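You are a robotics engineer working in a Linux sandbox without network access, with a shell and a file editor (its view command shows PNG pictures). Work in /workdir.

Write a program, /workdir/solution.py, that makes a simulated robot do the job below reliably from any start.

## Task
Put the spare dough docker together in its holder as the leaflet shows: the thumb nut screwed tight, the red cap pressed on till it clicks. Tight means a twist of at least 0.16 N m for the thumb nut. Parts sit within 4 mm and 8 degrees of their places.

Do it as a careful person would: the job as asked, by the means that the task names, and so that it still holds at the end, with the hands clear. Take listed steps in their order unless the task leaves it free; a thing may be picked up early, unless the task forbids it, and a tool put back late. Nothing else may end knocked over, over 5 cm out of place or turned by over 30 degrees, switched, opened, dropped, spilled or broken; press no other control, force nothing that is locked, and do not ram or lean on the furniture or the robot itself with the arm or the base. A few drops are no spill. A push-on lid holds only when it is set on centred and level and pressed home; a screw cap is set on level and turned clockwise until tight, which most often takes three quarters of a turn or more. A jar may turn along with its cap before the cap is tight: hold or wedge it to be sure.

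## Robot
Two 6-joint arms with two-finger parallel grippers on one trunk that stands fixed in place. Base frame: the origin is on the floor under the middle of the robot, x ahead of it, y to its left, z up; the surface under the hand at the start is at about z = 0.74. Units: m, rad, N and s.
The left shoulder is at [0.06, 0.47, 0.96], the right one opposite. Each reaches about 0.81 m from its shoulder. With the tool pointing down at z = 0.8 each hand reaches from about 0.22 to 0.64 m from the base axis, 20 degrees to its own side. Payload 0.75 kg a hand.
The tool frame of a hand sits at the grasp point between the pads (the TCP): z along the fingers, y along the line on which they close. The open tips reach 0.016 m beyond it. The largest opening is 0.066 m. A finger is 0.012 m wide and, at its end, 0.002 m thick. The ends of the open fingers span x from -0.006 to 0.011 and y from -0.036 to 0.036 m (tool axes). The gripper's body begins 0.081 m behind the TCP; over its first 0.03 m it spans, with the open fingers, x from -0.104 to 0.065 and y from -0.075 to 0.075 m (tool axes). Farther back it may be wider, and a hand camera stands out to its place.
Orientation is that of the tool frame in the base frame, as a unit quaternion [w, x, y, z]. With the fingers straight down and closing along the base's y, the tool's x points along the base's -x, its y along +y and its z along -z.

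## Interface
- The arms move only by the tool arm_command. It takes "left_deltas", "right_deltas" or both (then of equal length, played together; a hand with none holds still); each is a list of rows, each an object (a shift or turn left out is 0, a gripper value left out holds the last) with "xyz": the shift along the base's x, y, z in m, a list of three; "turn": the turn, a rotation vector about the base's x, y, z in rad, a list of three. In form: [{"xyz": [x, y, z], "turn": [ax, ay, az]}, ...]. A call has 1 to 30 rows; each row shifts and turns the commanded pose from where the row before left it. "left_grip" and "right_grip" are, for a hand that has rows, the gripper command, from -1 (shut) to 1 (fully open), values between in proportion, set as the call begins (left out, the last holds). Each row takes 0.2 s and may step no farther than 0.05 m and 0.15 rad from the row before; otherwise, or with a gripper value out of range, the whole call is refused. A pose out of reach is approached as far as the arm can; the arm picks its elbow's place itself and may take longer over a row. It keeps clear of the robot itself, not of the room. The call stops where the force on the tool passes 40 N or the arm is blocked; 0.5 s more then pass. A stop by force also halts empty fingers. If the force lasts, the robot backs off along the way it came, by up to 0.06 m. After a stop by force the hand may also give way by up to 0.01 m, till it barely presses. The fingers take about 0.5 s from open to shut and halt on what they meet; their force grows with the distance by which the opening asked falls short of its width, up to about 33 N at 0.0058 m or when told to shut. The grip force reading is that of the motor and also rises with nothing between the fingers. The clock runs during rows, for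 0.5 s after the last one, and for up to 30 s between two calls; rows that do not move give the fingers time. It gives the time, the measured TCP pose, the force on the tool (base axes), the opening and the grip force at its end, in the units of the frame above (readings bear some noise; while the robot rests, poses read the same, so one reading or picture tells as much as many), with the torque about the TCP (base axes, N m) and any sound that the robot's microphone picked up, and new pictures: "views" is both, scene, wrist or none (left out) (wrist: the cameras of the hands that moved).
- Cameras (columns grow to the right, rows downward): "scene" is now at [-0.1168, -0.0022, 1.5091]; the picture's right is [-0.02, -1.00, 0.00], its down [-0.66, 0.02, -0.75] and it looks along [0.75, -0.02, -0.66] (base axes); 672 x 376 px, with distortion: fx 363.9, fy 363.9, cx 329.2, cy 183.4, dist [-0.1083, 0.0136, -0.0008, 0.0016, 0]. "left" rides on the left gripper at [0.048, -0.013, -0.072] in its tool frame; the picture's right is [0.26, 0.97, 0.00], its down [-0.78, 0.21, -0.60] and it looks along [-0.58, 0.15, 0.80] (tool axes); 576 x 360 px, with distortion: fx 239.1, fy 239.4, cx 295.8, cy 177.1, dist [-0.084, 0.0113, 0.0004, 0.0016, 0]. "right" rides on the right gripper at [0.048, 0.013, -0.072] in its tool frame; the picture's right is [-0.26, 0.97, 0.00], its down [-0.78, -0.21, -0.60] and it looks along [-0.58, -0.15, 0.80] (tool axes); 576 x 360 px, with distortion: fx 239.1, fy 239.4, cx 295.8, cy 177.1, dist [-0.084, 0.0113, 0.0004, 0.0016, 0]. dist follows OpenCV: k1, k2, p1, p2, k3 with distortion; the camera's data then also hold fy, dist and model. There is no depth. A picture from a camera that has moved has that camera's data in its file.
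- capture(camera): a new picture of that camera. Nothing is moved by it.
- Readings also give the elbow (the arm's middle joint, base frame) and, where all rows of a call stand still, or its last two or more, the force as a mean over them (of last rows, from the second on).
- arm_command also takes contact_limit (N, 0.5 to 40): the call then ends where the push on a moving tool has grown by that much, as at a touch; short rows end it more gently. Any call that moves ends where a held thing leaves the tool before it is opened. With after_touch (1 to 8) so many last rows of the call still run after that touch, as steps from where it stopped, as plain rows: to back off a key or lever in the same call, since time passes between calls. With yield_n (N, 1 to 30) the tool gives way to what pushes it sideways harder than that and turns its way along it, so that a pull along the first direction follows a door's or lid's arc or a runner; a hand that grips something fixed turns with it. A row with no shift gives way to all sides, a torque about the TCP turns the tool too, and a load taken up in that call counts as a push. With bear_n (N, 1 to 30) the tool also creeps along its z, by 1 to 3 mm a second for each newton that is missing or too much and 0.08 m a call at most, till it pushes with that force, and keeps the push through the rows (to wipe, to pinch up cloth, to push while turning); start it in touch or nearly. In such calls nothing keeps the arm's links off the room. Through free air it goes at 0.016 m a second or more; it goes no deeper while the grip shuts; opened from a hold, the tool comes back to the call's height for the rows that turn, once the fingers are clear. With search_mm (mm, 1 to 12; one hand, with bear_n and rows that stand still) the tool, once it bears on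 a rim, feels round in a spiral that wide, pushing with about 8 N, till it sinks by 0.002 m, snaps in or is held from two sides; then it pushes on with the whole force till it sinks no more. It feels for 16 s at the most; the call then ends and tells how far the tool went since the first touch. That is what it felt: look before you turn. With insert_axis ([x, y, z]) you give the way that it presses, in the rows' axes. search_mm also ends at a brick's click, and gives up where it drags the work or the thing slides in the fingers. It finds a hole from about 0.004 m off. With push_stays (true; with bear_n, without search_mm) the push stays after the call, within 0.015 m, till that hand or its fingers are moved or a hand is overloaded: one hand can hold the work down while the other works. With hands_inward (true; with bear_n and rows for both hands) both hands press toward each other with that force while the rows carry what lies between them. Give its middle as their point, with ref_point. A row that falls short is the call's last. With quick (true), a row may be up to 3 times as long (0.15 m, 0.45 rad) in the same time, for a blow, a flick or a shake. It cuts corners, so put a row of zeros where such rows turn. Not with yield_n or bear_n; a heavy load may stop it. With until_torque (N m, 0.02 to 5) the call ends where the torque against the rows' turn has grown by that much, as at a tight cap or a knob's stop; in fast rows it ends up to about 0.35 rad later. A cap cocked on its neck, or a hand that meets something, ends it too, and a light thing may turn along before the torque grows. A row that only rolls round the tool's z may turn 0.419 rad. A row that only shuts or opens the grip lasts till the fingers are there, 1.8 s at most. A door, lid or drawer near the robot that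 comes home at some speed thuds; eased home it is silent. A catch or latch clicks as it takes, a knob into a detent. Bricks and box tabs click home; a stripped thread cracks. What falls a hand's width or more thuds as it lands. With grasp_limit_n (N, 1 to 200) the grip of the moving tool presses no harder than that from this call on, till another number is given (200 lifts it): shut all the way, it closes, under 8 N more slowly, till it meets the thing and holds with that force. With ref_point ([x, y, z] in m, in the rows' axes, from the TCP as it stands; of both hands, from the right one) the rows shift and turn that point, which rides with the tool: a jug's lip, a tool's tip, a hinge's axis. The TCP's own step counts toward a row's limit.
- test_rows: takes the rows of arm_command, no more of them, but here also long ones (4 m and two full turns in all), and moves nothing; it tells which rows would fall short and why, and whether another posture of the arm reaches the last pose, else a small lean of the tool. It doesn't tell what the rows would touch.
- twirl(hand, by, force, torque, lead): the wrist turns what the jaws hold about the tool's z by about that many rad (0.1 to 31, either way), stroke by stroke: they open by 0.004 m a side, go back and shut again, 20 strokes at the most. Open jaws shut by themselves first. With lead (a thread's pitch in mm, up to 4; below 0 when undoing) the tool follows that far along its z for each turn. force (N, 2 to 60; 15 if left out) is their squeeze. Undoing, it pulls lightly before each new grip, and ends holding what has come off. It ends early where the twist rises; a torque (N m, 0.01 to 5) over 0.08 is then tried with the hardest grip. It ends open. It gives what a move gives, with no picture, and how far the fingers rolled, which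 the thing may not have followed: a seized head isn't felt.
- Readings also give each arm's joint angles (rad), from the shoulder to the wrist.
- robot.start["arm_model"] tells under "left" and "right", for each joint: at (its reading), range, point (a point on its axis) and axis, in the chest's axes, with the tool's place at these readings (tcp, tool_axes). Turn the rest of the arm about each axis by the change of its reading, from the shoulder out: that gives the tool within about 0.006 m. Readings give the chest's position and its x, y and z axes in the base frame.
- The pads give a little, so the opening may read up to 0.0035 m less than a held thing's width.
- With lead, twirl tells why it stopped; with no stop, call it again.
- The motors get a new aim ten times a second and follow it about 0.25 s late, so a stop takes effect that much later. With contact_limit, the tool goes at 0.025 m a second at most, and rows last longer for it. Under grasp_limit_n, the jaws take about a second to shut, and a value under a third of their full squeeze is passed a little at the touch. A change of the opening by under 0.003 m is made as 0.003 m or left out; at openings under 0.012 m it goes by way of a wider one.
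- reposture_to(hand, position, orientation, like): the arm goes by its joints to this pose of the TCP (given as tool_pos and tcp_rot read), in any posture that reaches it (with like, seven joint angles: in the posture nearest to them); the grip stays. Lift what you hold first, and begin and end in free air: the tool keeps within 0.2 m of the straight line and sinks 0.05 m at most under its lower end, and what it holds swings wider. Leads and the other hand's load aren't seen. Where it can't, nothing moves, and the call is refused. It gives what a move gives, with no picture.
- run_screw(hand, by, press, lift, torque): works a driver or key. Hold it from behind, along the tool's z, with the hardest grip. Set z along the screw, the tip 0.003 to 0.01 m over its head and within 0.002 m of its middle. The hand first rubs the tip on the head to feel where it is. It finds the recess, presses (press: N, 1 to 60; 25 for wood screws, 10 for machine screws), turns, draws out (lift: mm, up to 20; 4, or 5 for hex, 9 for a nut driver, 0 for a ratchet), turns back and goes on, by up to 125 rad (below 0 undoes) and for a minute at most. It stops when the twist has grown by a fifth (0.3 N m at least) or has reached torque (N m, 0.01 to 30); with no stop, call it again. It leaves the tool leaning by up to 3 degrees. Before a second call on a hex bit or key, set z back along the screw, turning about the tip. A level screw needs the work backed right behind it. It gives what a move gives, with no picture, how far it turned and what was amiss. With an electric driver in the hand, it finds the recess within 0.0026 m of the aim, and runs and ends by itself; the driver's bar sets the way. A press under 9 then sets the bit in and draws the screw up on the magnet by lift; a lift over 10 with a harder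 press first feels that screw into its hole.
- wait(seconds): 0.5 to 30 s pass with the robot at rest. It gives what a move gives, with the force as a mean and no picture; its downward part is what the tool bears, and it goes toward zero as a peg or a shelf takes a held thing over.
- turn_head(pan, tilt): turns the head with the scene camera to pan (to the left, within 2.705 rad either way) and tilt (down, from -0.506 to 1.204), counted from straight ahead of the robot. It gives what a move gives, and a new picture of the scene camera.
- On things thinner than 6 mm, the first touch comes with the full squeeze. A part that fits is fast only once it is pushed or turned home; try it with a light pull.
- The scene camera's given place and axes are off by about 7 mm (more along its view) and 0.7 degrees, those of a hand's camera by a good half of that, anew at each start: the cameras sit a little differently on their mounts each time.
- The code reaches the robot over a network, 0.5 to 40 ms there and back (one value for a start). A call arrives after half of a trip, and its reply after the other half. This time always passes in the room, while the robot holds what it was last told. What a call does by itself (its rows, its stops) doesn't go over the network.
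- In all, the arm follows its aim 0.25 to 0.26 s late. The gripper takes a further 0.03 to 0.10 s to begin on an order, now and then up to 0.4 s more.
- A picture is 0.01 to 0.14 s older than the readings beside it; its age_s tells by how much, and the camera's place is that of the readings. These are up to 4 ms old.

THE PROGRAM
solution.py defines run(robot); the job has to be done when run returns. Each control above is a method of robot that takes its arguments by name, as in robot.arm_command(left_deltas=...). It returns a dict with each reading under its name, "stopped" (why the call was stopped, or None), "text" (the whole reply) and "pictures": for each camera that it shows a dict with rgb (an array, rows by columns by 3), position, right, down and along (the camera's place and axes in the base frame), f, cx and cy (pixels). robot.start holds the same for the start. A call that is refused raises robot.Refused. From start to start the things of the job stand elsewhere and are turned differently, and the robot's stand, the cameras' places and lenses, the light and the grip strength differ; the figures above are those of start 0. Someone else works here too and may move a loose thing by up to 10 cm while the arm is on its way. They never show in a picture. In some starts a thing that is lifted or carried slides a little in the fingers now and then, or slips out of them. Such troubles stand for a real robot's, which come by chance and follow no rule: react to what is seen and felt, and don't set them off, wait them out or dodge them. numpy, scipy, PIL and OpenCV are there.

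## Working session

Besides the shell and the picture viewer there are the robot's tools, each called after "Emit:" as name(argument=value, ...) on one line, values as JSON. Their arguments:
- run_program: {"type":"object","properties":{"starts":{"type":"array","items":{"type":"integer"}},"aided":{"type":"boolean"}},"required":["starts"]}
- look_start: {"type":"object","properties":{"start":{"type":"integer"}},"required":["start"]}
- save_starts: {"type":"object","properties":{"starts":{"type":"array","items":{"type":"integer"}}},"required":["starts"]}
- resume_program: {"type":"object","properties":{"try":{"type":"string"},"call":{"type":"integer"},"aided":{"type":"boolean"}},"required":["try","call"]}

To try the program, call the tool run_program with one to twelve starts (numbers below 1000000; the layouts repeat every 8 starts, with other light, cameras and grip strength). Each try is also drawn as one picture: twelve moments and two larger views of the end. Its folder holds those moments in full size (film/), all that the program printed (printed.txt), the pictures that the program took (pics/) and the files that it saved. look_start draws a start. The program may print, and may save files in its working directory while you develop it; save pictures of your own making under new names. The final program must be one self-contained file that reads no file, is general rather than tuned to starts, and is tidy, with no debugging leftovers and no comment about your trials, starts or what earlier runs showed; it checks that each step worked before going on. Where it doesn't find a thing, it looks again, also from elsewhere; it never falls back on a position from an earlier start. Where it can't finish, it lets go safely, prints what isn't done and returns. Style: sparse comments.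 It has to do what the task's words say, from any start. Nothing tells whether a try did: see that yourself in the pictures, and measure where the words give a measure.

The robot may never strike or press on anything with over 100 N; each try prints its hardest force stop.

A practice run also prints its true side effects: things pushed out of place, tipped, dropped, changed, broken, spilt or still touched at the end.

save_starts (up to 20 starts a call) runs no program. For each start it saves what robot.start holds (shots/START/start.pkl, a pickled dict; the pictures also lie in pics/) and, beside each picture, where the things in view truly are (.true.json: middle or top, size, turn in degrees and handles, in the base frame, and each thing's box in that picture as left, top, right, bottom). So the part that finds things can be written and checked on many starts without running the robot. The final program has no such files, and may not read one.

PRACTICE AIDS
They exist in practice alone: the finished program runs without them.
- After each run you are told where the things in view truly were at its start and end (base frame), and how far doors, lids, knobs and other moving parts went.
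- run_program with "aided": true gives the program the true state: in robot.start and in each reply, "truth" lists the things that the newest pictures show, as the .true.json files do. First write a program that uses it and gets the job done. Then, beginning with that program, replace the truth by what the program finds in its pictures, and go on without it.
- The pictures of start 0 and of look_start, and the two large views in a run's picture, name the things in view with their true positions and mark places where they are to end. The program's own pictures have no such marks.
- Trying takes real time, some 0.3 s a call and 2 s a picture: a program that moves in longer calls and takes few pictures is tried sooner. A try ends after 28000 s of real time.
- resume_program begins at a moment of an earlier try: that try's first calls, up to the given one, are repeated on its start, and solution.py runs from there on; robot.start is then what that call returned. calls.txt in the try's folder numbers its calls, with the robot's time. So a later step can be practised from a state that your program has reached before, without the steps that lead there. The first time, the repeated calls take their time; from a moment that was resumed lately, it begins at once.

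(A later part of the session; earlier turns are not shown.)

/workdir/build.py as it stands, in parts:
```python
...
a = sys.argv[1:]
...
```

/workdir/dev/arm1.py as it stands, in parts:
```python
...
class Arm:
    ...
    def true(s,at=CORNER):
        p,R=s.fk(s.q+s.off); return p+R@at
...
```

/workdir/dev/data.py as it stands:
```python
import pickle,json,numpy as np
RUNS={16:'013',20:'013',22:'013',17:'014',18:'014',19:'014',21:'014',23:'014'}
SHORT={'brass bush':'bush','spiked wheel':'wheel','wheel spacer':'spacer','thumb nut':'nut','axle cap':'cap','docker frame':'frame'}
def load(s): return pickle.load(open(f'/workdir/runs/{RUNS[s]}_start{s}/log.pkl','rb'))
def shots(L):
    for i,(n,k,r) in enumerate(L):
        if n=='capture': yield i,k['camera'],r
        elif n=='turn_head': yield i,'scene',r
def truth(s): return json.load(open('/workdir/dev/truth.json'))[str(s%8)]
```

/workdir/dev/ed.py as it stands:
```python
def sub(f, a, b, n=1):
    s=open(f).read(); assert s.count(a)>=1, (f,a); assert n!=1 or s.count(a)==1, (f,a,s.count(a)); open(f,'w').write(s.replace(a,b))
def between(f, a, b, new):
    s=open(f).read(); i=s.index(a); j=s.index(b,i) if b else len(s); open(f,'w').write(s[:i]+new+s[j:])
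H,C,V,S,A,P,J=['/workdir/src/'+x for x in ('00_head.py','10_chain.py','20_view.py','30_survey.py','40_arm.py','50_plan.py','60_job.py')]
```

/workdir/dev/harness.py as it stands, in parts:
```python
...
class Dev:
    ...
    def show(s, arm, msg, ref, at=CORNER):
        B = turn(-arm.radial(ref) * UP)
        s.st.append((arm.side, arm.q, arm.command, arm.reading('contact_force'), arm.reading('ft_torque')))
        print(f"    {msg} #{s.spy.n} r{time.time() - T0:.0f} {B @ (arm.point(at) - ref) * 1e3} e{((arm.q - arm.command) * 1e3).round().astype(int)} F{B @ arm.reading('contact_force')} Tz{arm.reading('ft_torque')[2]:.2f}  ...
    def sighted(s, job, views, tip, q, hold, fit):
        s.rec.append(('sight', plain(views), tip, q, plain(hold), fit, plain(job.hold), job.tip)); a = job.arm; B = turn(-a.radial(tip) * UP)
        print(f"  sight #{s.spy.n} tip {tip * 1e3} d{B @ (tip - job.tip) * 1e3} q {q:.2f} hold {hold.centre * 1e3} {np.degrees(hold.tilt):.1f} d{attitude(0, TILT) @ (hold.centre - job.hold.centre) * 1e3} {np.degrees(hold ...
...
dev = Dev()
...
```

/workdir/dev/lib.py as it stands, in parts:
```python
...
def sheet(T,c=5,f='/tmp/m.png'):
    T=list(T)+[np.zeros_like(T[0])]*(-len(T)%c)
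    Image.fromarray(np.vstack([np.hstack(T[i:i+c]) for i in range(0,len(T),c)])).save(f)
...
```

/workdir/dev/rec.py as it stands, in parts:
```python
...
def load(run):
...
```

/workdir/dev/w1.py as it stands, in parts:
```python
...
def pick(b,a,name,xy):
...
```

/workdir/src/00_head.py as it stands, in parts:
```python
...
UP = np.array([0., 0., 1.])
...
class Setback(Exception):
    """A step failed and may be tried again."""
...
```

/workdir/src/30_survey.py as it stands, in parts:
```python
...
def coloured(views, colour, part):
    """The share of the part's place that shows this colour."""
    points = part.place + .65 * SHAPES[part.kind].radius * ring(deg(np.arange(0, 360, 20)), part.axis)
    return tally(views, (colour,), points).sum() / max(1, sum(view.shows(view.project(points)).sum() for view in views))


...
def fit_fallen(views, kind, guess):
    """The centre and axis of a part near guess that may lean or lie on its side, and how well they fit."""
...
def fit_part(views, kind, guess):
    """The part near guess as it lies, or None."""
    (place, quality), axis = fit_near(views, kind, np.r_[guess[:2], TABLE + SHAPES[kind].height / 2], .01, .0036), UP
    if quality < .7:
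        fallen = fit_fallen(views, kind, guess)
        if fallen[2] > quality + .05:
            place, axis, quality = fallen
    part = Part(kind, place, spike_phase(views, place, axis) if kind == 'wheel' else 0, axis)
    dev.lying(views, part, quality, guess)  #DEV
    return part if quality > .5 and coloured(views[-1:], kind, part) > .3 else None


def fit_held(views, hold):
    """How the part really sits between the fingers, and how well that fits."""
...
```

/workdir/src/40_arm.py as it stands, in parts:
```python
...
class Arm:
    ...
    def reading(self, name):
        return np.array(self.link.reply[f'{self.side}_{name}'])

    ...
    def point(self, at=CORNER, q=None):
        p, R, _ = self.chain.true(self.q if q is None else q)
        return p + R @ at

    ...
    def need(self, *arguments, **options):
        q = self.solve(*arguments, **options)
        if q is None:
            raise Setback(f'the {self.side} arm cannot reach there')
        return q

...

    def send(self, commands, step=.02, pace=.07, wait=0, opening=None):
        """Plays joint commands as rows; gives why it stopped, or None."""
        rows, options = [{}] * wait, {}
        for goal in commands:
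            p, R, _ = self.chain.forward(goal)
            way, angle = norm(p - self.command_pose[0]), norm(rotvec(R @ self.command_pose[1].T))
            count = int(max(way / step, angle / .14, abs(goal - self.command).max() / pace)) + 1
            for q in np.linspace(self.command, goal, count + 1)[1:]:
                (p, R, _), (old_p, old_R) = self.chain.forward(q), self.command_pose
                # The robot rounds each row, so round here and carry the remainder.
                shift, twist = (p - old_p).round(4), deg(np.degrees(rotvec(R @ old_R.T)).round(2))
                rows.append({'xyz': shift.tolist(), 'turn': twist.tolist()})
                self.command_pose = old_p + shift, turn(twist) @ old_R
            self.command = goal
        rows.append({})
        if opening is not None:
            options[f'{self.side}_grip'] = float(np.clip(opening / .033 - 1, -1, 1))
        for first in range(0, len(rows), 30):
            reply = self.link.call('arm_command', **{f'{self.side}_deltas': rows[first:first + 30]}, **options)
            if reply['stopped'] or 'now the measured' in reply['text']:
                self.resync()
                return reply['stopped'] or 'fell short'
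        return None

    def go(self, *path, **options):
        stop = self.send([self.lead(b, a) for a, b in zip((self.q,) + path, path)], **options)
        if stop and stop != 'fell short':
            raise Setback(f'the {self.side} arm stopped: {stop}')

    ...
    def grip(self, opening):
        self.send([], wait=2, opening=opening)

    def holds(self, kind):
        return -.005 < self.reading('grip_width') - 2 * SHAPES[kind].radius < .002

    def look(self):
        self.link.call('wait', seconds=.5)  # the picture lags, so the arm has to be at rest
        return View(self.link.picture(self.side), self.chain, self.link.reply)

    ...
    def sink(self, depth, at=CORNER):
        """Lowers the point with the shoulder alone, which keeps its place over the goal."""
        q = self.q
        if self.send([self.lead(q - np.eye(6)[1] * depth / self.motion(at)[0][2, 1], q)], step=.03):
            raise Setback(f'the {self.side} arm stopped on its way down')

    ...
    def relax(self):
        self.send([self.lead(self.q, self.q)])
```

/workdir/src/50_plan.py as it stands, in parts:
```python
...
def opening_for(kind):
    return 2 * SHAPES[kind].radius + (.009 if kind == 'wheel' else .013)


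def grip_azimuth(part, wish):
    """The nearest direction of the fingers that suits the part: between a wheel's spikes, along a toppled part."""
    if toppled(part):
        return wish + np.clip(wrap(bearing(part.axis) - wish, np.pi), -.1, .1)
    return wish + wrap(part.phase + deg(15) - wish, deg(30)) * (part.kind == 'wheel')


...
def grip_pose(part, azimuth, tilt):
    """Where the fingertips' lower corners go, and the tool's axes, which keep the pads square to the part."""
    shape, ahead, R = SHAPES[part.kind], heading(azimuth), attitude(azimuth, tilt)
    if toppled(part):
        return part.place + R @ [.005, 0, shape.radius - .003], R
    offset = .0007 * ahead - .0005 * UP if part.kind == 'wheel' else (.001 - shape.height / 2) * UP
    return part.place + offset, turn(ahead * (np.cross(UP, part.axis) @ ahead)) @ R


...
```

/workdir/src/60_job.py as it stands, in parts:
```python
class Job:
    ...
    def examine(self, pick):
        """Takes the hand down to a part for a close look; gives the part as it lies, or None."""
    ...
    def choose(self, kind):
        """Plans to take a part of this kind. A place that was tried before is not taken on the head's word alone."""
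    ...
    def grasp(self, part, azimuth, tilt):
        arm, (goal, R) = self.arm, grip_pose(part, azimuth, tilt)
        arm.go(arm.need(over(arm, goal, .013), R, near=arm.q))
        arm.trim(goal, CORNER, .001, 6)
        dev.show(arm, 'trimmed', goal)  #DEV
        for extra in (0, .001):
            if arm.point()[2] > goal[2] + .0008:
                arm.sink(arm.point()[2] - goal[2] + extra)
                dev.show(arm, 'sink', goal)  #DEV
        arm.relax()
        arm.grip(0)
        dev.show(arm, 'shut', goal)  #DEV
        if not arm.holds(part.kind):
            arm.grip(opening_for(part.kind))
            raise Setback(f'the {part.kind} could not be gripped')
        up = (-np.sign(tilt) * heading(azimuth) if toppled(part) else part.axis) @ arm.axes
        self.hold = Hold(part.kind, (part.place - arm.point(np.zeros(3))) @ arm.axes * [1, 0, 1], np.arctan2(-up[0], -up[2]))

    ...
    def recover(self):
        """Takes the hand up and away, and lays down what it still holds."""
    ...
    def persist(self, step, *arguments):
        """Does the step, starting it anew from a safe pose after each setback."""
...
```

```bash
cd /workdir; cat /tmp/t4.py; cat dev/harness.py; cat build.py; cat dev/wg.py; cat dev/x7.py; cat dev/rec.py; nproc; df -h /workdir | tail -1
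```

```text
from rec import *
import pickle
out=[]
for run in sys.argv[2:]:
    D=load(run); seen=[]
    for r in D['rec']:
        if r[0]!='lying': continue
        V,part,q,guess=r[1:5]; p=Part(*part); kind=p.kind
        if p.axis[2]>.996 and q>.6: continue
        if sum(norm(p.place-s)<.003 for s in seen)>=2: continue
        seen.append(p.place)
        _,q0=fit_near(V,kind,np.r_[guess[:2],TABLE+SHAPES[kind].height/2],.01,.0036)
        pl,ax,q2=fit_fallen(V,kind,guess); c=coloured(V[1:],kind,Part(kind,pl,0,ax)); tb=coloured(V[1:],'table',Part(kind,pl,0,ax))
        out.append((kind,q2,tile(V[1],pl,outline(kind,pl,ax,V[1].place)[0],w=110,hh=80,s=2,text=f'{run[-2:]} {q0:.2f} {q:.2f} >{q2:.2f} c{c:.1f} {np.degrees(np.arccos(ax[2])):.0f}')))
pickle.dump(out,open(sys.argv[1],'wb'))


import pickle, os, re, io, time, traceback
np.set_printoptions(precision=1, suppress=True, linewidth=200)
SHORT = {'brass bush': 'bush', 'spiked wheel': 'wheel', 'wheel spacer': 'spacer', 'thumb nut': 'nut', 'axle cap': 'cap', 'docker frame': 'frame'}
T0 = time.time()
class Spy:
    def __init__(s, robot): s.r = robot; s.start = robot.start; s.Refused = robot.Refused; s.n = 0; s.log = []; s.truth = None
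    def __getattr__(s, name):
        def call(**k):
            if time.time() - T0 > LIMIT: raise TimeoutError('real time')
            try: r = getattr(s.r, name)(**k)
            except s.Refused as e:
                print('   REFUSED', s.n, name, str(e)[:200]); raise
            s.n += 1; r['real'] = time.time()
            if r.get('truth'): s.truth = r['truth']
            ex = [l for l in r.get('text', '').split('\n') if not re.match(r'(clock|left_|right_|chest|head|left joints|right joints|pictures|stops so far|waited)', l)]
            if name != 'capture' and (ex or r.get('stopped')): print('   !', s.n, name, str(ex)[:300], *([np.array(r[h + '_tool_pos']) * 1e3 for h in ('left', 'right') if f'({h} hand)' in str(r.get('stopped'))]))
            s.log.append((name, k, {a: b for a, b in r.items() if a not in ('pictures', 'truth')}))
            return r
        return call
def plain(x):
    if isinstance(x, View): return {**{k: v for k, v in x.__dict__.items() if k != 'chain'}, 'side': x.chain and x.chain.side, 'rgb': cv2.imencode('.jpg', x.rgb[..., ::-1], [cv2.IMWRITE_JPEG_QUALITY, 96, cv2.IMWRITE_JPEG_SAMPLING_FACTOR, cv2.IMWRITE_JPEG_SAMPLING_FACTOR_444])[1]}
    if isinstance(x, tuple): return tuple(plain(i) for i in x)
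    if isinstance(x, list): return [plain(i) for i in x]
    return x
class Dev:
    def __init__(s): s.rec = []; s.cps = {}; s.st = []
    def near(s, kind, p):
        T = [t for t in (s.spy.truth or []) if SHORT.get(t['name']) == kind]
        if not T: return ''
        t = min(T, key=lambda t: norm(np.array(t['centre']) - p))
        return f"T{(np.array(t['centre']) - p) * 1e3} yaw {t['yaw']} tilt {t['tilt']}"
    def survey(s, job, views):
        s.rec.append(('survey', plain(views), plain(job.scene)))
        print('stock', [sum(p.kind == k for p in job.room.parts) for k in SHAPES], 'tip', job.tip * 1e3)
        for a in job.arms: print('  cal', np.degrees(a.chain.errors[:9]), a.chain.errors[9:] * 1e3)  # 
    def chosen(s, job, pick):
        s.rec.append(('chosen', plain([job.scene]), plain(job.room.parts)))
        n = [sum(p.kind == k for p in job.room.parts) - ORDER[job.done:].count(k) for k in SHAPES]
        if any(n): print('  STOCK off', n)
        s.strays(job)
    def strays(s, job):
        T = [t for t in (s.spy.truth or []) if SHORT.get(t['name']) in SHAPES]
        s.rec.append(('truth', [], T, s.spy.n))
        if not hasattr(s, 'seen'): s.seen = [(t['name'], np.array(t['centre'])) for t in T]
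        for t in T:
            c = np.array(t['centre'])
            if norm((c - job.tip)[:2]) > .012 and not any(n == t['name'] and norm(c - p) < .003 for n, p in s.seen):
                print('  STRAY', t['name'], c * 1e3, 'yaw', t['yaw'], 'tilt', t['tilt']); s.seen.append((t['name'], c))
    def note(s, *a): print('  ', *a)
    def lying(s, views, part, q, guess):
        s.rec.append(('lying', plain(views), plain(part), q, guess)); a = s.job.arm; pick = s.job.tried[-1]
        print(f"  lying #{s.spy.n} {a.side} {part.place * 1e3} d{(part.place - guess) * 1e3} lean {np.degrees(np.arccos(part.axis[2])):.0f} q {q:.2f} yaw {np.degrees(wrap(pick.azimuth - a.radial(part.place))):.0f} clr {pick.clearance * 1e3:.0f}", s.near(part.kind, part.place))
    def show(s, arm, msg, ref, at=CORNER):
        B = turn(-arm.radial(ref) * UP)
        s.st.append((arm.side, arm.q, arm.command, arm.reading('contact_force'), arm.reading('ft_torque')))
        print(f"    {msg} #{s.spy.n} r{time.time() - T0:.0f} {B @ (arm.point(at) - ref) * 1e3} e{((arm.q - arm.command) * 1e3).round().astype(int)} F{B @ arm.reading('contact_force')} Tz{arm.reading('ft_torque')[2]:.2f} w{arm.reading('grip_width') * 1e3:.1f}")
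    def sighted(s, job, views, tip, q, hold, fit):
        s.rec.append(('sight', plain(views), tip, q, plain(hold), fit, plain(job.hold), job.tip)); a = job.arm; B = turn(-a.radial(tip) * UP)
        print(f"  sight #{s.spy.n} tip {tip * 1e3} d{B @ (tip - job.tip) * 1e3} q {q:.2f} hold {hold.centre * 1e3} {np.degrees(hold.tilt):.1f} d{attitude(0, TILT) @ (hold.centre - job.hold.centre) * 1e3} {np.degrees(hold.tilt - job.hold.tilt):.1f} q {fit:.2f}", s.near(hold.kind, a.point(hold.centre)))
    def seated(s, job, view, kind, place, q, seat):
        s.rec.append(('seated', plain(view), kind, place, q, seat))
        print(f"  seated #{s.spy.n} {(place - seat) * 1e3} q {q:.2f}", s.near(kind, seat), '| frame', s.near('frame', job.room.tip + [.091, 0, -.086]))
    def checkpoint(s, job):
        if job.room is None: return
        print(f"== {job.done} {(ORDER + ['end'])[job.done]} call {s.spy.n} t {job.link.reply['clock']:.0f} real {time.time() - T0:.0f}")
        s.cps[s.spy.n] = pickle.loads(pickle.dumps(dict(flags=job.offered, done=job.done, tip=job.tip, room=(job.room.tip, job.room.blocks, plain(job.room.parts)), scene=plain(job.scene),
            arms=[(a.chain.errors, a.command, a.command_pose) for a in job.arms])))
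dev = Dev()
def run(robot):
    dev.spy = spy = Spy(robot); start = robot.start
    if RESUME:
        old = pickle.load(open(f'/workdir/runs/{RESUME[0]}/dev.pkl', 'rb')); spy.start = start = old['start']; spy.n = RESUME[1]
    dev.job = job = Job(spy)
    if RESUME:
        job.survey = lambda: None
        c = old['cps'][RESUME[1]]; job.link.reply = {**old['start'], **robot.start}; job.done, job.tip, job.offered, job.tours = c['done'], c['tip'], c.get('flags', False), 1
        job.room = Room(c['room'][0], 0, [], [Part(*p) for p in c['room'][2]]); job.room.blocks = c['room'][1]; job.scene = View.__new__(View); job.scene.__dict__.update(c['scene'], chain=None); job.scene.rgb = cv2.imdecode(job.scene.rgb, 1)[..., ::-1].copy()
        for a, (e, cm, cp) in zip(job.arms, c['arms']): a.chain.errors[:len(e)] = e; a.command, a.command_pose = cm, cp
    t0 = time.time()
    end = 'DONE'
    try: (EXPERIMENT or Job.work)(job)
    except Exception as e: traceback.print_exc(); end = f'FAILED at {job.done}: {e!r}'
    finally:
        print(' ' * 2500 + '\n' + end, 'calls', spy.n, 'clock', job.link.reply['clock'], 'real', round(time.time() - t0))
        pickle.dump(dict(start=start, rec=dev.rec, cps=dev.cps, log=spy.log, st=dev.st), open('dev.pkl', 'wb'))
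EXPERIMENT = RESUME = None
LIMIT = 5400
"""build.py final | dev [RUN CALL] [experiment.py]"""
import glob, sys, re
src = ''.join(open(f).read() for f in sorted(glob.glob('/workdir/src/*.py')))
a = sys.argv[1:]
if a[0] == 'final':
    src = ''.join(l for l in src.splitlines(True) if not l.rstrip().endswith('#DEV'))
else:
    src += open('/workdir/dev/harness.py').read()
    if len(a) > 2: src += f'RESUME = ({a[1]!r}, {int(a[2])})\n'
    if a[-1].endswith('.py'): src += open(a[-1]).read()
compile(src, 'solution.py', 'exec')
open('/workdir/solution.py', 'w').write(src)
import re,glob,sys,numpy as np
np.set_printoptions(precision=2,suppress=True,linewidth=180)
rows=[]
for d in sorted(sum((glob.glob(f'/workdir/runs/{r}*') for r in sys.argv[1:]),[])):
    kind=None; last=None; ev=0; yaw=0
    for l in open(d+'/printed.txt'):
        if m:=re.match(r'== (?:\d+|DROP) (\w+)',l): kind=m.group(1)
        if 'lying' in l: ev=0; last=None; yaw=float(re.search(r' yaw (\S+) clr',l).group(1))
        if m:=re.match(r' +(?:sink|trimmed|risen) #\d+ r\d+ \[(.*?)\].*F\[(.*?)\]',l): last=np.array((m.group(1)+' '+m.group(2)).split(),float)
        if m:=re.search(r'arm_command.*limit at (\d+) N',l): ev=int(m.group(1))
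        if (m:=re.match(r' +shut .*?#\d+ r\d+ \[(.*?)\].*F\[(.*?)\].* w(\S+)',l)) and kind=='wheel' and last is not None:
            rows.append((d[-11:],np.r_[last[:3],last[5],np.array(m.group(1).split(),float),float(m.group(3)),yaw,ev]))
A=np.array([r[1] for r in rows]); print(len(A)); ok=A[:,-1]==0
print('mean',A[ok].mean(0)); print('std ',A[ok].std(0))
for n,r in rows:
    if r[-1] or not 32<r[7]<34: print(n,r)
for lo,hi in ((-4,-1.5),(-1.5,-.8),(-.8,-.2),(-.2,.4),(.4,3)):
    m=(A[:,2]>lo)&(A[:,2]<=hi); print(lo,hi,m.sum(),'events',(A[m,-1]>0).sum(),'shut z',A[m&ok,6].mean().round(2),A[m&ok,6].std().round(2))
def x_drop(job):
    job.persist(job.survey)
    rng = np.random.default_rng(int(abs(job.tip[0]) * 1e7))
    real_carry = Arm.carry
    state = {'at': None}
    def carry(arm, goal):
        if state['at'] is None: return real_carry(arm, goal)
        state['n'] += 1
        share = np.clip(state['at'] - (state['n'] - 1), 0, 1)
        if share >= 1 and state['n'] == 1: return real_carry(arm, goal)
        state['at'] = None
        arm.go(arm.q + share * (goal - arm.q))
        p = arm.point(job.hold.centre)
        if p[2] > .79:
            R = turn(heading(rng.uniform(0, 7)) * rng.uniform(0, .45)) @ arm.axes
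            q = arm.solve(p, R, job.hold.centre, arm.q)
            if q is not None and abs(q - arm.q).max() < 1.2 and job.room.clearance(arm, [q], .04) > .004: arm.go(q)
        arm.grip(.066); arm.grip(0)
        raise Setback(f'DROP at {p * 1e3}')
    Arm.carry = carry
    while job.done < len(ORDER):
        kind = ORDER[job.done]
        job.offered = False
        state.update(n=0, at=rng.uniform(1.3, 1.9) if kind == 'wheel' else rng.uniform(.15, .6))
        try:
            if kind in ('nut', 'cap'):
                job.persist(lambda: (job.fetch(kind), job.sight())); job.recover()
            else: job.persist(job.mount, kind)
            job.done += 1
        except Trouble as e:
            print('GAVE UP', kind, e); dev.rec.append(('tour', plain(job.overview()), None)); ORDER.pop(job.done)
EXPERIMENT = x_drop
from lib import *
import pickle
def load(run):
    D=pickle.load(open(glob.glob(f'/workdir/runs/{run}*/dev.pkl')[0],'rb'))
    ch={h:Chain(D['start'],h) for h in ('left','right')}
    if D['cps']:
        for h,a in zip(ch,next(iter(D['cps'].values()))['arms']): ch[h].errors[:len(a[0])]=a[0]
    def mk(d):
        v=View.__new__(View); v.__dict__.update(d); v.chain=ch.get(d['side']); v.rgb=v.rgb if v.rgb.ndim==3 else cv2.imdecode(v.rgb,1)[...,::-1].copy(); return v
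    D['ch']=ch; D['mk']=mk
    D['rec']=[(r[0],[mk(d) for d in r[1]])+tuple(r[2:]) for r in D['rec']]
    return D
def held_tiles(r,**k):
    _,V,tip,q,hold,fit=r[:6]; hold=Hold(*hold); T=[]
    for v in V:
        c=v.tcp+v.tool@hold.centre
        p=outline(hold.kind,c,v.tool@attitude(0,hold.tilt)[2],v.place)[0]
        p=np.vstack([p[~behind_fingers(v,p)],axle_outline(tip,v.place,.012 if hold.kind=='cap' else THREAD)[0]])
        T.append(tile(v,c-.012*UP,p,text=f'{hold.kind} {fit:.2f} ax {q:.2f}',**{**dict(w=150,hh=150,s=3),**k}))
    return T
2
/dev/vda        252G  4.5G   77G   6% /
```

```bash
cd /workdir/dev; cat lib.py | head -40; cd ..; python3 build.py dev; cd dev; export PYTHONPATH=$PYTHONPATH:/workdir/dev; (time python3 /tmp/t4.py /tmp/a.pkl 026_start64 026_start65 026_start66) 2>&1 | tail -5 & (time python3 /tmp/t4.py /tmp/b.pkl 026_start67 026_start68 026_start69) 2>&1 | tail -5; wait; python3 -c "
from rec import *
import pickle
o=pickle.load(open('/tmp/a.pkl','rb'))+pickle.load(open('/tmp/b.pkl','rb'))
o.sort(key=lambda x:(x[0],x[1])); print(len(o)); print([(a,round(b,2)) for a,b,_ in o])
sheet([x[2] for x in o],8)
"
```

```text
import glob,sys,time
sys.path.insert(0,'/workdir/dev')
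exec(''.join(open(f).read() for f in sorted(glob.glob('/workdir/src/*.py'))))
import data
class _D:
    def __getattr__(s,n): return (lambda *a: print('  ',*a)) if n=='note' else (lambda *a: None)
dev=_D()
from PIL import Image
np.set_printoptions(precision=2,suppress=True,linewidth=190)
def views_of(L):
    ch={h:Chain(L[0][2],h) for h in ('left','right')}
    V=[]
    for i,h,r in data.shots(L):
        v=View(r['pictures'][h],ch.get(h),r); v.i=i; v.h=h; V.append(v)
    return ch,V
def tile(v,ctr,pts=(),w=90,hh=70,s=4,gam=.7,text=''):
    u=v.project(ctr); x0,y0=int(u[0])-w//2,int(u[1])-hh//2
    im=np.array(Image.fromarray((255*(v.rgb/255.)**gam).astype('uint8')).crop((x0,y0,x0+w,y0+hh)).resize((w*s,hh*s),Image.BICUBIC))
    if len(pts):
        for P in (v.project(pts)-[x0,y0]+.5)*s-.5: cv2.circle(im,(int(round(P[0])),int(round(P[1]))),1,(255,0,255),-1)
    im=np.ascontiguousarray(im[::-1,::-1]) if v.chain else im
    cv2.putText(im,text,(2,12),0,.45,(255,255,0),1)
    return im
def sheet(T,c=5,f='/tmp/m.png'):
    T=list(T)+[np.zeros_like(T[0])]*(-len(T)%c)
    Image.fromarray(np.vstack([np.hstack(T[i:i+c]) for i in range(0,len(T),c)])).save(f)
def calibrated(s):
    import pickle
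    E,marks=pickle.load(open('/workdir/dev/cal.pkl','rb'))[s]
    ch,V=views_of(data.load(s))
    for h in ch: ch[h].errors[:]=E[h]
    for v in V:
        if v.chain: v.relocate()
    return ch,V,marks

real	2m21.949s
user	2m12.914s
sys	0m8.076s

real	2m26.547s
user	2m21.763s
sys	0m3.757s
49
[('bush', np.float64(0.53)), ('bush', np.float64(0.55)), ('bush', np.float64(0.74)), ('bush', np.float64(0.79)), ('bush', np.float64(0.82)), ('bush', np.float64(0.86)), ('bush', np.float64(0.88)), ('bush', np.float64(0.88)), ('bush', np.float64(0.89)), ('bush', np.float64(0.89)), ('bush', np.float64(0.9)), ('cap', np.float64(0.85)), ('cap', np.float64(0.89)), ('cap', np.float64(0.92)), ('cap', np.float64(1.0)), ('nut', np.float64(0.2)), ('nut', np.float64(0.78)), ('nut', np.float64(0.81)), ('spacer', np.float64(0.21)), ('spacer', np.float64(0.85)), ('spacer', np.float64(0.88)), ('spacer', np.float64(0.93)), ('spacer', np.float64(0.94)), ('spacer', np.float64(0.96)), ('spacer', np.float64(0.96)), ('wheel', np.float64(0.05)), ('wheel', np.float64(0.08)), ('wheel', np.float64(0.21)), ('wheel', np.float64(0.24)), ('wheel', np.float64(0.31)), ('wheel', np.float64(0.33)), ('wheel', np.float64(0.33)), ('wheel', np.float64(0.34)), ('wheel', np.float64(0.38)), ('wheel', np.float64(0.39)), ('wheel', np.float64(0.39)), ('wheel', np.float64(0.42)), ('wheel', np.float64(0.46)), ('wheel', np.float64(0.46)), ('wheel', np.float64(0.5)), ('wheel', np.float64(0.51)), ('wheel', np.float64(0.51)), ('wheel', np.float64(0.54)), ('wheel', np.float64(0.54)), ('wheel', np.float64(0.55)), ('wheel', np.float64(0.71)), ('wheel', np.float64(0.74)), ('wheel', np.float64(0.78)), ('wheel', np.float64(0.78))]
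```

View /tmp/m.png

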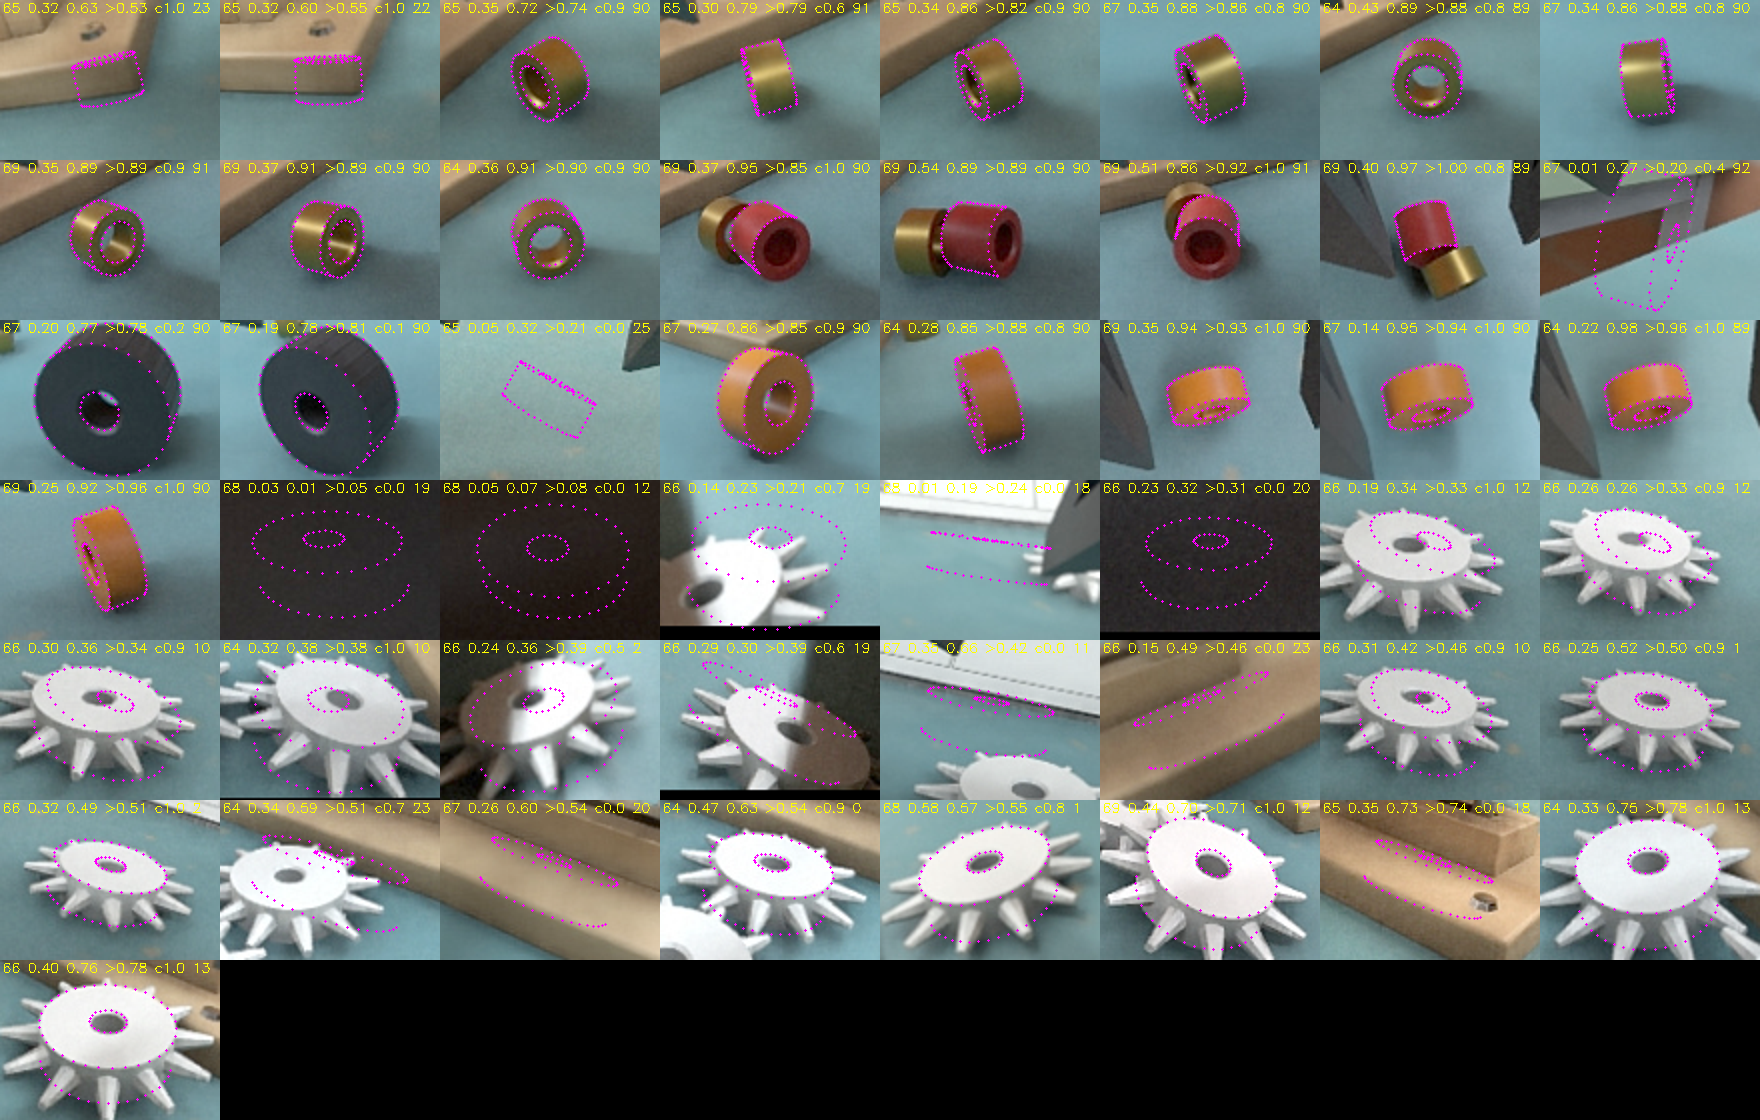

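```bash
cd /workdir; python3 - <<'E'
exec(open('dev/ed.py').read())
sub(S,"""    if quality < .7:
        fallen = fit_fallen(views, kind, guess)
        if fallen[2] > quality + .05:
            place, axis, quality = fallen
""","""    if quality < .7 and (fallen := fit_fallen(views, kind, guess))[2] > max(quality + .05, .63):
        place, axis, quality = fallen
""")
sub(S,"coloured(views[-1:], kind, part) > .3 else None","coloured(views[-1:], kind, part) > .1 else None")
E
python3 dev/wg.py 019 021 022 023 024 025 026; grep -n -B8 -A4 'limit at' runs/026_start66*/printed.txt | cut -c1-260 | head -40
```

```text
368
mean [-0.2  -0.06 -0.57  2.27  0.48 -0.13  0.8  32.67 -0.22  0.  ]
std  [ 0.65  0.78  0.89  1.33  0.85  1.12  0.72  2.98 10.29  0.  ]
019_start24 [-0.2  0.1 -0.3  4.2  1.7 -1.1  3.  39.  11.  40. ]
019_start28 [-0.1 -0.5 -0.4  1.7  4.4 -1.8  7.2  0.   2.   0. ]
025_start57 [-1.3 -0.3 -0.9  2.5 -0.6 -0.3  0.4 33.1  7.  40. ]
025_start63 [-0.4 -0.2 -1.5  3.4 -0.1 -0.5  0.3 37.  -8.  40. ]
026_start64 [ -0.5  -0.7  -0.4   0.5  -1.2  -0.1  -1.3   0.  -19.    0. ]
026_start66 [  0.2  -0.2  -2.2   2.1  57.3   8.8 160.5  43.2  -6.  230. ]
026_start66 [ 0.6  0.8 -0.4  3.   2.1  0.2  1.3 37.8  6.  40. ]
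026_start68 [  2.9  -8.8   3.4  13.6   5.2 -15.1   4.4   0.   49.    0. ]
-4 -1.5 71 events 2 shut z 0.57 0.41
-1.5 -0.8 98 events 1 shut z 0.69 0.55
-0.8 -0.2 81 events 2 shut z 0.75 0.91
-0.2 0.4 65 events 0 shut z 0.92 0.57
0.4 3 51 events 0 shut z 1.14 0.73
81-    shut #297 r392 [-0.3 -1.   0.8] e[ 0 17  4 -9  1 10] F[1.6 0.  0.2] Tz0.04 w33.0
82-   ! 302 arm_command ['heard: thud']
83-SETBACK DROP at [552.5 117.9 954.5]
84-== 3 wheel call 305 t 392 real 410
85-  STRAY spiked wheel [490. 171. 745.] yaw -87.0 tilt 0
86-  lying #314 left [490.  174.9 745.1] d[-0.9  0.3  0.1] lean 0 q 0.74 yaw -6 clr 4 T[-0.  -3.9 -0.1] yaw -87.0 tilt 0
87-    trimmed #316 r420 [ 5.7  0.5 12.5] e[-4 19  5 -3 -2  0] F[0.6 0.3 0.2] Tz0.03 w44.1
88-    sink #317 r420 [ 0.2 -0.2 -2.2] e[-1  9  5 -9 -1  9] F[-0.7 -0.2  2.1] Tz-0.01 w44.1
89:   ! 319 arm_command ['stopped in row 1 (left hand): the force on the tool passed its limit at 230 N (the readings are from after the stop); the commanded pose is now the measured one'] [533.1 153.3 920.2]
90-    shut #319 r422 [ 57.3   8.8 160.5] e[ 0 20  6  0  2  0] F[0.5 0.3 2.8] Tz-0.04 w43.2
91-   ! 320 arm_command ['heard: thud, thud']
92-SETBACK the wheel could not be gripped
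93-== 3 wheel call 323 t 411 real 426
--
167-   stray wheel [656. 196. 751.] 0.34
168-   stray wheel [764. 306. 751.] 0.32
169-  lying #699 left [671.5 211.1 749.8] d[15.5 15.1 -6.2] lean 10 q 0.36 yaw -52 clr 3 T[  8.5 -13.1  -4.8] yaw -61.0 tilt 0
170-  STOCK off [0, -1, 0, 0, 0]
171-  STRAY spiked wheel [527.  98. 749.] yaw -21.0 tilt 13
172-  lying #710 left [403.7 366.6 744.4] d[-0.1  0.  -0.6] lean 0 q 0.74 yaw 6 clr 4 T[ 1.3 -3.6  0.6] yaw -57.0 tilt 0
173-    trimmed #712 r969 [ 6.  -0.2  9.9] e[ 0 17  4 -8 -5  8] F[-0.5 -0.  -2.5] Tz0.01 w44.1
174-    sink #713 r969 [ 0.6  0.8 -0.4] e[ 0  9  5  3 -7 -2] F[-0.6 -0.3  3. ] Tz-0.04 w44.1
175:   ! 715 arm_command ['stopped in row 1 (left hand): the force on the tool passed its limit at 40 N (the readings are from after the stop); the commanded pose is now the measured one'] [402.7 365.5 763.6]
176-    shut #715 r971 [2.1 0.2 1.3] e[ 0 15  6  0  2  0] F[ 0.5 -0.   1.9] Tz0.00 w37.8
177-SETBACK the wheel could not be gripped
178-== 5 wheel call 719 t 900 real 974
179-   stray wheel [656. 200. 751.] 0.37
```

```bash
cd /workdir; cat > /tmp/t5.py <<'E'
import re,glob,sys,numpy as np
np.set_printoptions(precision=2,suppress=True,linewidth=180)
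rows=[]
for d in sorted(sum((glob.glob(f'/workdir/runs/{r}*') for r in sys.argv[1:]),[])):
    kind=None; sh=None
    for l in open(d+'/printed.txt'):
        if m:=re.match(r'== (?:\d+|DROP) (\w+)',l): kind=m.group(1); sh=None
        if (m:=re.match(r' +shut .*?#\d+ r\d+ \[(.*?)\].*F\[(.*?)\].* w(\S+)',l)) and kind=='wheel':
            sh=np.array(m.group(1).split()+[m.group(3)],float)
        if sh is not None and (m:=re.match(r' +sight .* hold \[.*?\] (\S+) d\[(.*?)\] (\S+) q (\S+)',l)):
            rows.append(np.r_[sh,np.array(m.group(2).split(),float),float(m.group(3)),float(m.group(4))]); sh=None
A=np.array(rows); print(len(A))
for lo,hi in ((-4,0),(0,.5),(.5,1),(1,1.5),(1.5,2),(2,2.5),(2.5,9)):
    m=(A[:,2]>lo)&(A[:,2]<=hi); print(lo,hi,m.sum(),'mean',A[m].mean(0),'std',A[m].std(0)[3:])
print(A[A[:,2]>2])
E
python3 /tmp/t5.py 021 022 023 024 025 026
```

```text
237
-4 0 19 mean [-0.05  0.04 -0.06 32.94  0.29 -0.02 -0.32 -0.15  0.75] std [0.1  0.7  0.05 0.31 0.52 0.08]
0 0.5 72 mean [ 0.3  -0.06  0.35 32.96  0.56  0.    0.01 -0.23  0.72] std [0.1  0.67 0.05 0.56 0.36 0.09]
0.5 1 105 mean [ 0.4  -0.12  0.78 32.93  0.66 -0.    0.31 -0.14  0.74] std [0.11 0.73 0.05 0.75 1.53 0.08]
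1 1.5 32 mean [ 0.76 -0.06  1.24 32.94  1.03  0.01  0.77 -0.38  0.73] std [0.12 0.57 0.05 0.83 0.35 0.07]
1.5 2 5 mean [ 1.58 -0.34  1.72 32.86  1.26  0.    1.24 -0.4   0.73] std [0.1  0.74 0.   0.62 0.26 0.07]
2 2.5 3 mean [ 0.5  -0.13  2.23 32.83  1.27 -0.03  0.97 -0.53  0.76] std [0.05 0.61 0.05 0.25 0.12 0.09]
2.5 9 1 mean [ 2.3  -2.2   4.   33.1   3.    0.    1.4  -0.4   0.57] std [0. 0. 0. 0. 0. 0.]
[[-0.6  -1.6   2.2  32.9   0.4  -0.1   0.9  -0.5   0.64]
 [ 0.7   0.3   2.1  32.8   1.7   0.    0.7  -0.7   0.83]
 [ 2.3  -2.2   4.   33.1   3.    0.    1.4  -0.4   0.57]
 [ 1.4   0.9   2.4  32.8   1.7  -0.    1.3  -0.4   0.81]]
```

```bash
cd /workdir; python3 - <<'E'
exec(open('dev/ed.py').read())
sub(A,'''    def send(self, commands, step=.02, pace=.07, wait=0, opening=None):
        """Plays joint commands as rows; gives why it stopped, or None."""
        rows, options = [{}] * wait, {}
''','''    def send(self, commands, step=.02, pace=.07, wait=0, opening=None, **options):
        """Plays joint commands as rows; gives why it stopped, or None."""
        rows = [{}] * wait
''')
sub(A,'''    def holds(self, kind):''','''    def pinch(self):
        """Meets the part softly before taking the full grip."""
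        for limit in (6, 200):
            self.send([], wait=2, opening=0, grasp_limit_n=limit)
            print('    pinch', limit, self.reading('grip_width'), self.reading('grip_force'), self.link.reply['clock'])  #DEV

    def holds(self, kind):''')
sub(P,""".0007 * ahead - .0005 * UP if part.kind""",""".001 * (ahead + UP) if part.kind""")
between(J,"        for extra in (0, .001):","        dev.show(arm, 'shut', goal)  #DEV","""        for attempt in range(7):
            gap = arm.point()[2] - goal[2]
            if gap > .0008:
                arm.sink(gap + .0002 * attempt - .0005)
            elif gap < -.0008 and part.kind == 'wheel':  # too deep, the fingers would wedge between the spikes
                arm.sink(-.004)
            else:
                break
            dev.show(arm, 'sink', goal)  #DEV
        arm.relax()
        dev.show(arm, 'risen', goal)  #DEV
        arm.pinch()
""")
E
sed -n '/def grasp/,/def check_grip/p' src/60_job.py; cat dev/ed.py; grep -h -A3 'trimmed' runs/024_start49*/printed.txt | head -40 | cut -c1-150
```

```text
    def grasp(self, part, azimuth, tilt):
        arm, (goal, R) = self.arm, grip_pose(part, azimuth, tilt)
        arm.go(arm.need(over(arm, goal, .013), R, near=arm.q))
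        arm.trim(goal, CORNER, .001, 6)
        dev.show(arm, 'trimmed', goal)  #DEV
        for attempt in range(7):
            gap = arm.point()[2] - goal[2]
            if gap > .0008:
                arm.sink(gap + .0002 * attempt - .0005)
            elif gap < -.0008 and part.kind == 'wheel':  # too deep, the fingers would wedge between the spikes
                arm.sink(-.004)
            else:
                break
            dev.show(arm, 'sink', goal)  #DEV
        arm.relax()
        dev.show(arm, 'risen', goal)  #DEV
        arm.pinch()
        dev.show(arm, 'shut', goal)  #DEV
        if not arm.holds(part.kind):
            arm.grip(opening_for(part.kind))
            raise Setback(f'the {part.kind} could not be gripped')
        up = (-np.sign(tilt) * heading(azimuth) if toppled(part) else part.axis) @ arm.axes
        self.hold = Hold(part.kind, (part.place - arm.point(np.zeros(3))) @ arm.axes * [1, 0, 1], np.arctan2(-up[0], -up[2]))

    def check_grip(self):
def sub(f, a, b, n=1):
    s=open(f).read(); assert s.count(a)>=1, (f,a); assert n!=1 or s.count(a)==1, (f,a,s.count(a)); open(f,'w').write(s.replace(a,b))
def between(f, a, b, new):
    s=open(f).read(); i=s.index(a); j=s.index(b,i) if b else len(s); open(f,'w').write(s[:i]+new+s[j:])
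H,C,V,S,A,P,J=['/workdir/src/'+x for x in ('00_head.py','10_chain.py','20_view.py','30_survey.py','40_arm.py','50_plan.py','60_job.py')]
```

```bash
cd /workdir; python3 - <<'E'
exec(open('dev/ed.py').read())
sub(P,""".001 * (ahead + UP) if part.kind""",""".001 * ahead + .0012 * UP if part.kind""")
between(J,"        for attempt in range(7):","        arm.relax()","""        # The table stops the fingers beside a small part; too deep on a wheel, they would wedge between its spikes.
        lowest, extras = (-.0012, [0] * 8) if part.kind == 'wheel' else (-np.inf, (0, .001))
        for extra in extras:
            if not lowest < (gap := arm.point()[2] - goal[2]) < .0008:
                arm.sink(gap + extra)
                dev.show(arm, 'sink', goal)  #DEV
""")
E
cat > dev/x8.py <<'E'
def x_grasp(job):
    job.persist(job.survey)
    def cycle():
        job.pick = pick = job.choose('wheel')
        arm = pick.arm; part = job.examine(pick)
        for k in range(7):
            if part is None: raise Setback('gone')
            print('== 0 wheel cycle', k)
            job.grasp(part, grip_azimuth(part, pick.azimuth), pick.tilt)
            q0 = arm.q
            arm.go(pick.looks[1])
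            V = [arm.look()]
            hold, fit = fit_held(V, job.hold)
            dev.sighted(job, V, job.tip, 0, hold, fit); dev.rec.pop()
            arm.go(arm.need(arm.point(q=q0) + .002 * UP, arm.chain.true(q0)[1], near=q0), step=.008)
            arm.grip(opening_for('wheel')); job.hold = None
            arm.go(pick.looks[0]); V = [arm.look()]; arm.go(pick.looks[1]); V.append(arm.look())
            old = part; part = fit_part(V, 'wheel', part.place); dev.rec.pop()
        job.room.parts.append(part or old); job.recover()
    for n in range(10):
        job.persist(cycle)
EXPERIMENT = x_grasp
LIMIT = 1800
E
python3 build.py dev dev/x8.py
```

```text
(no output)
```

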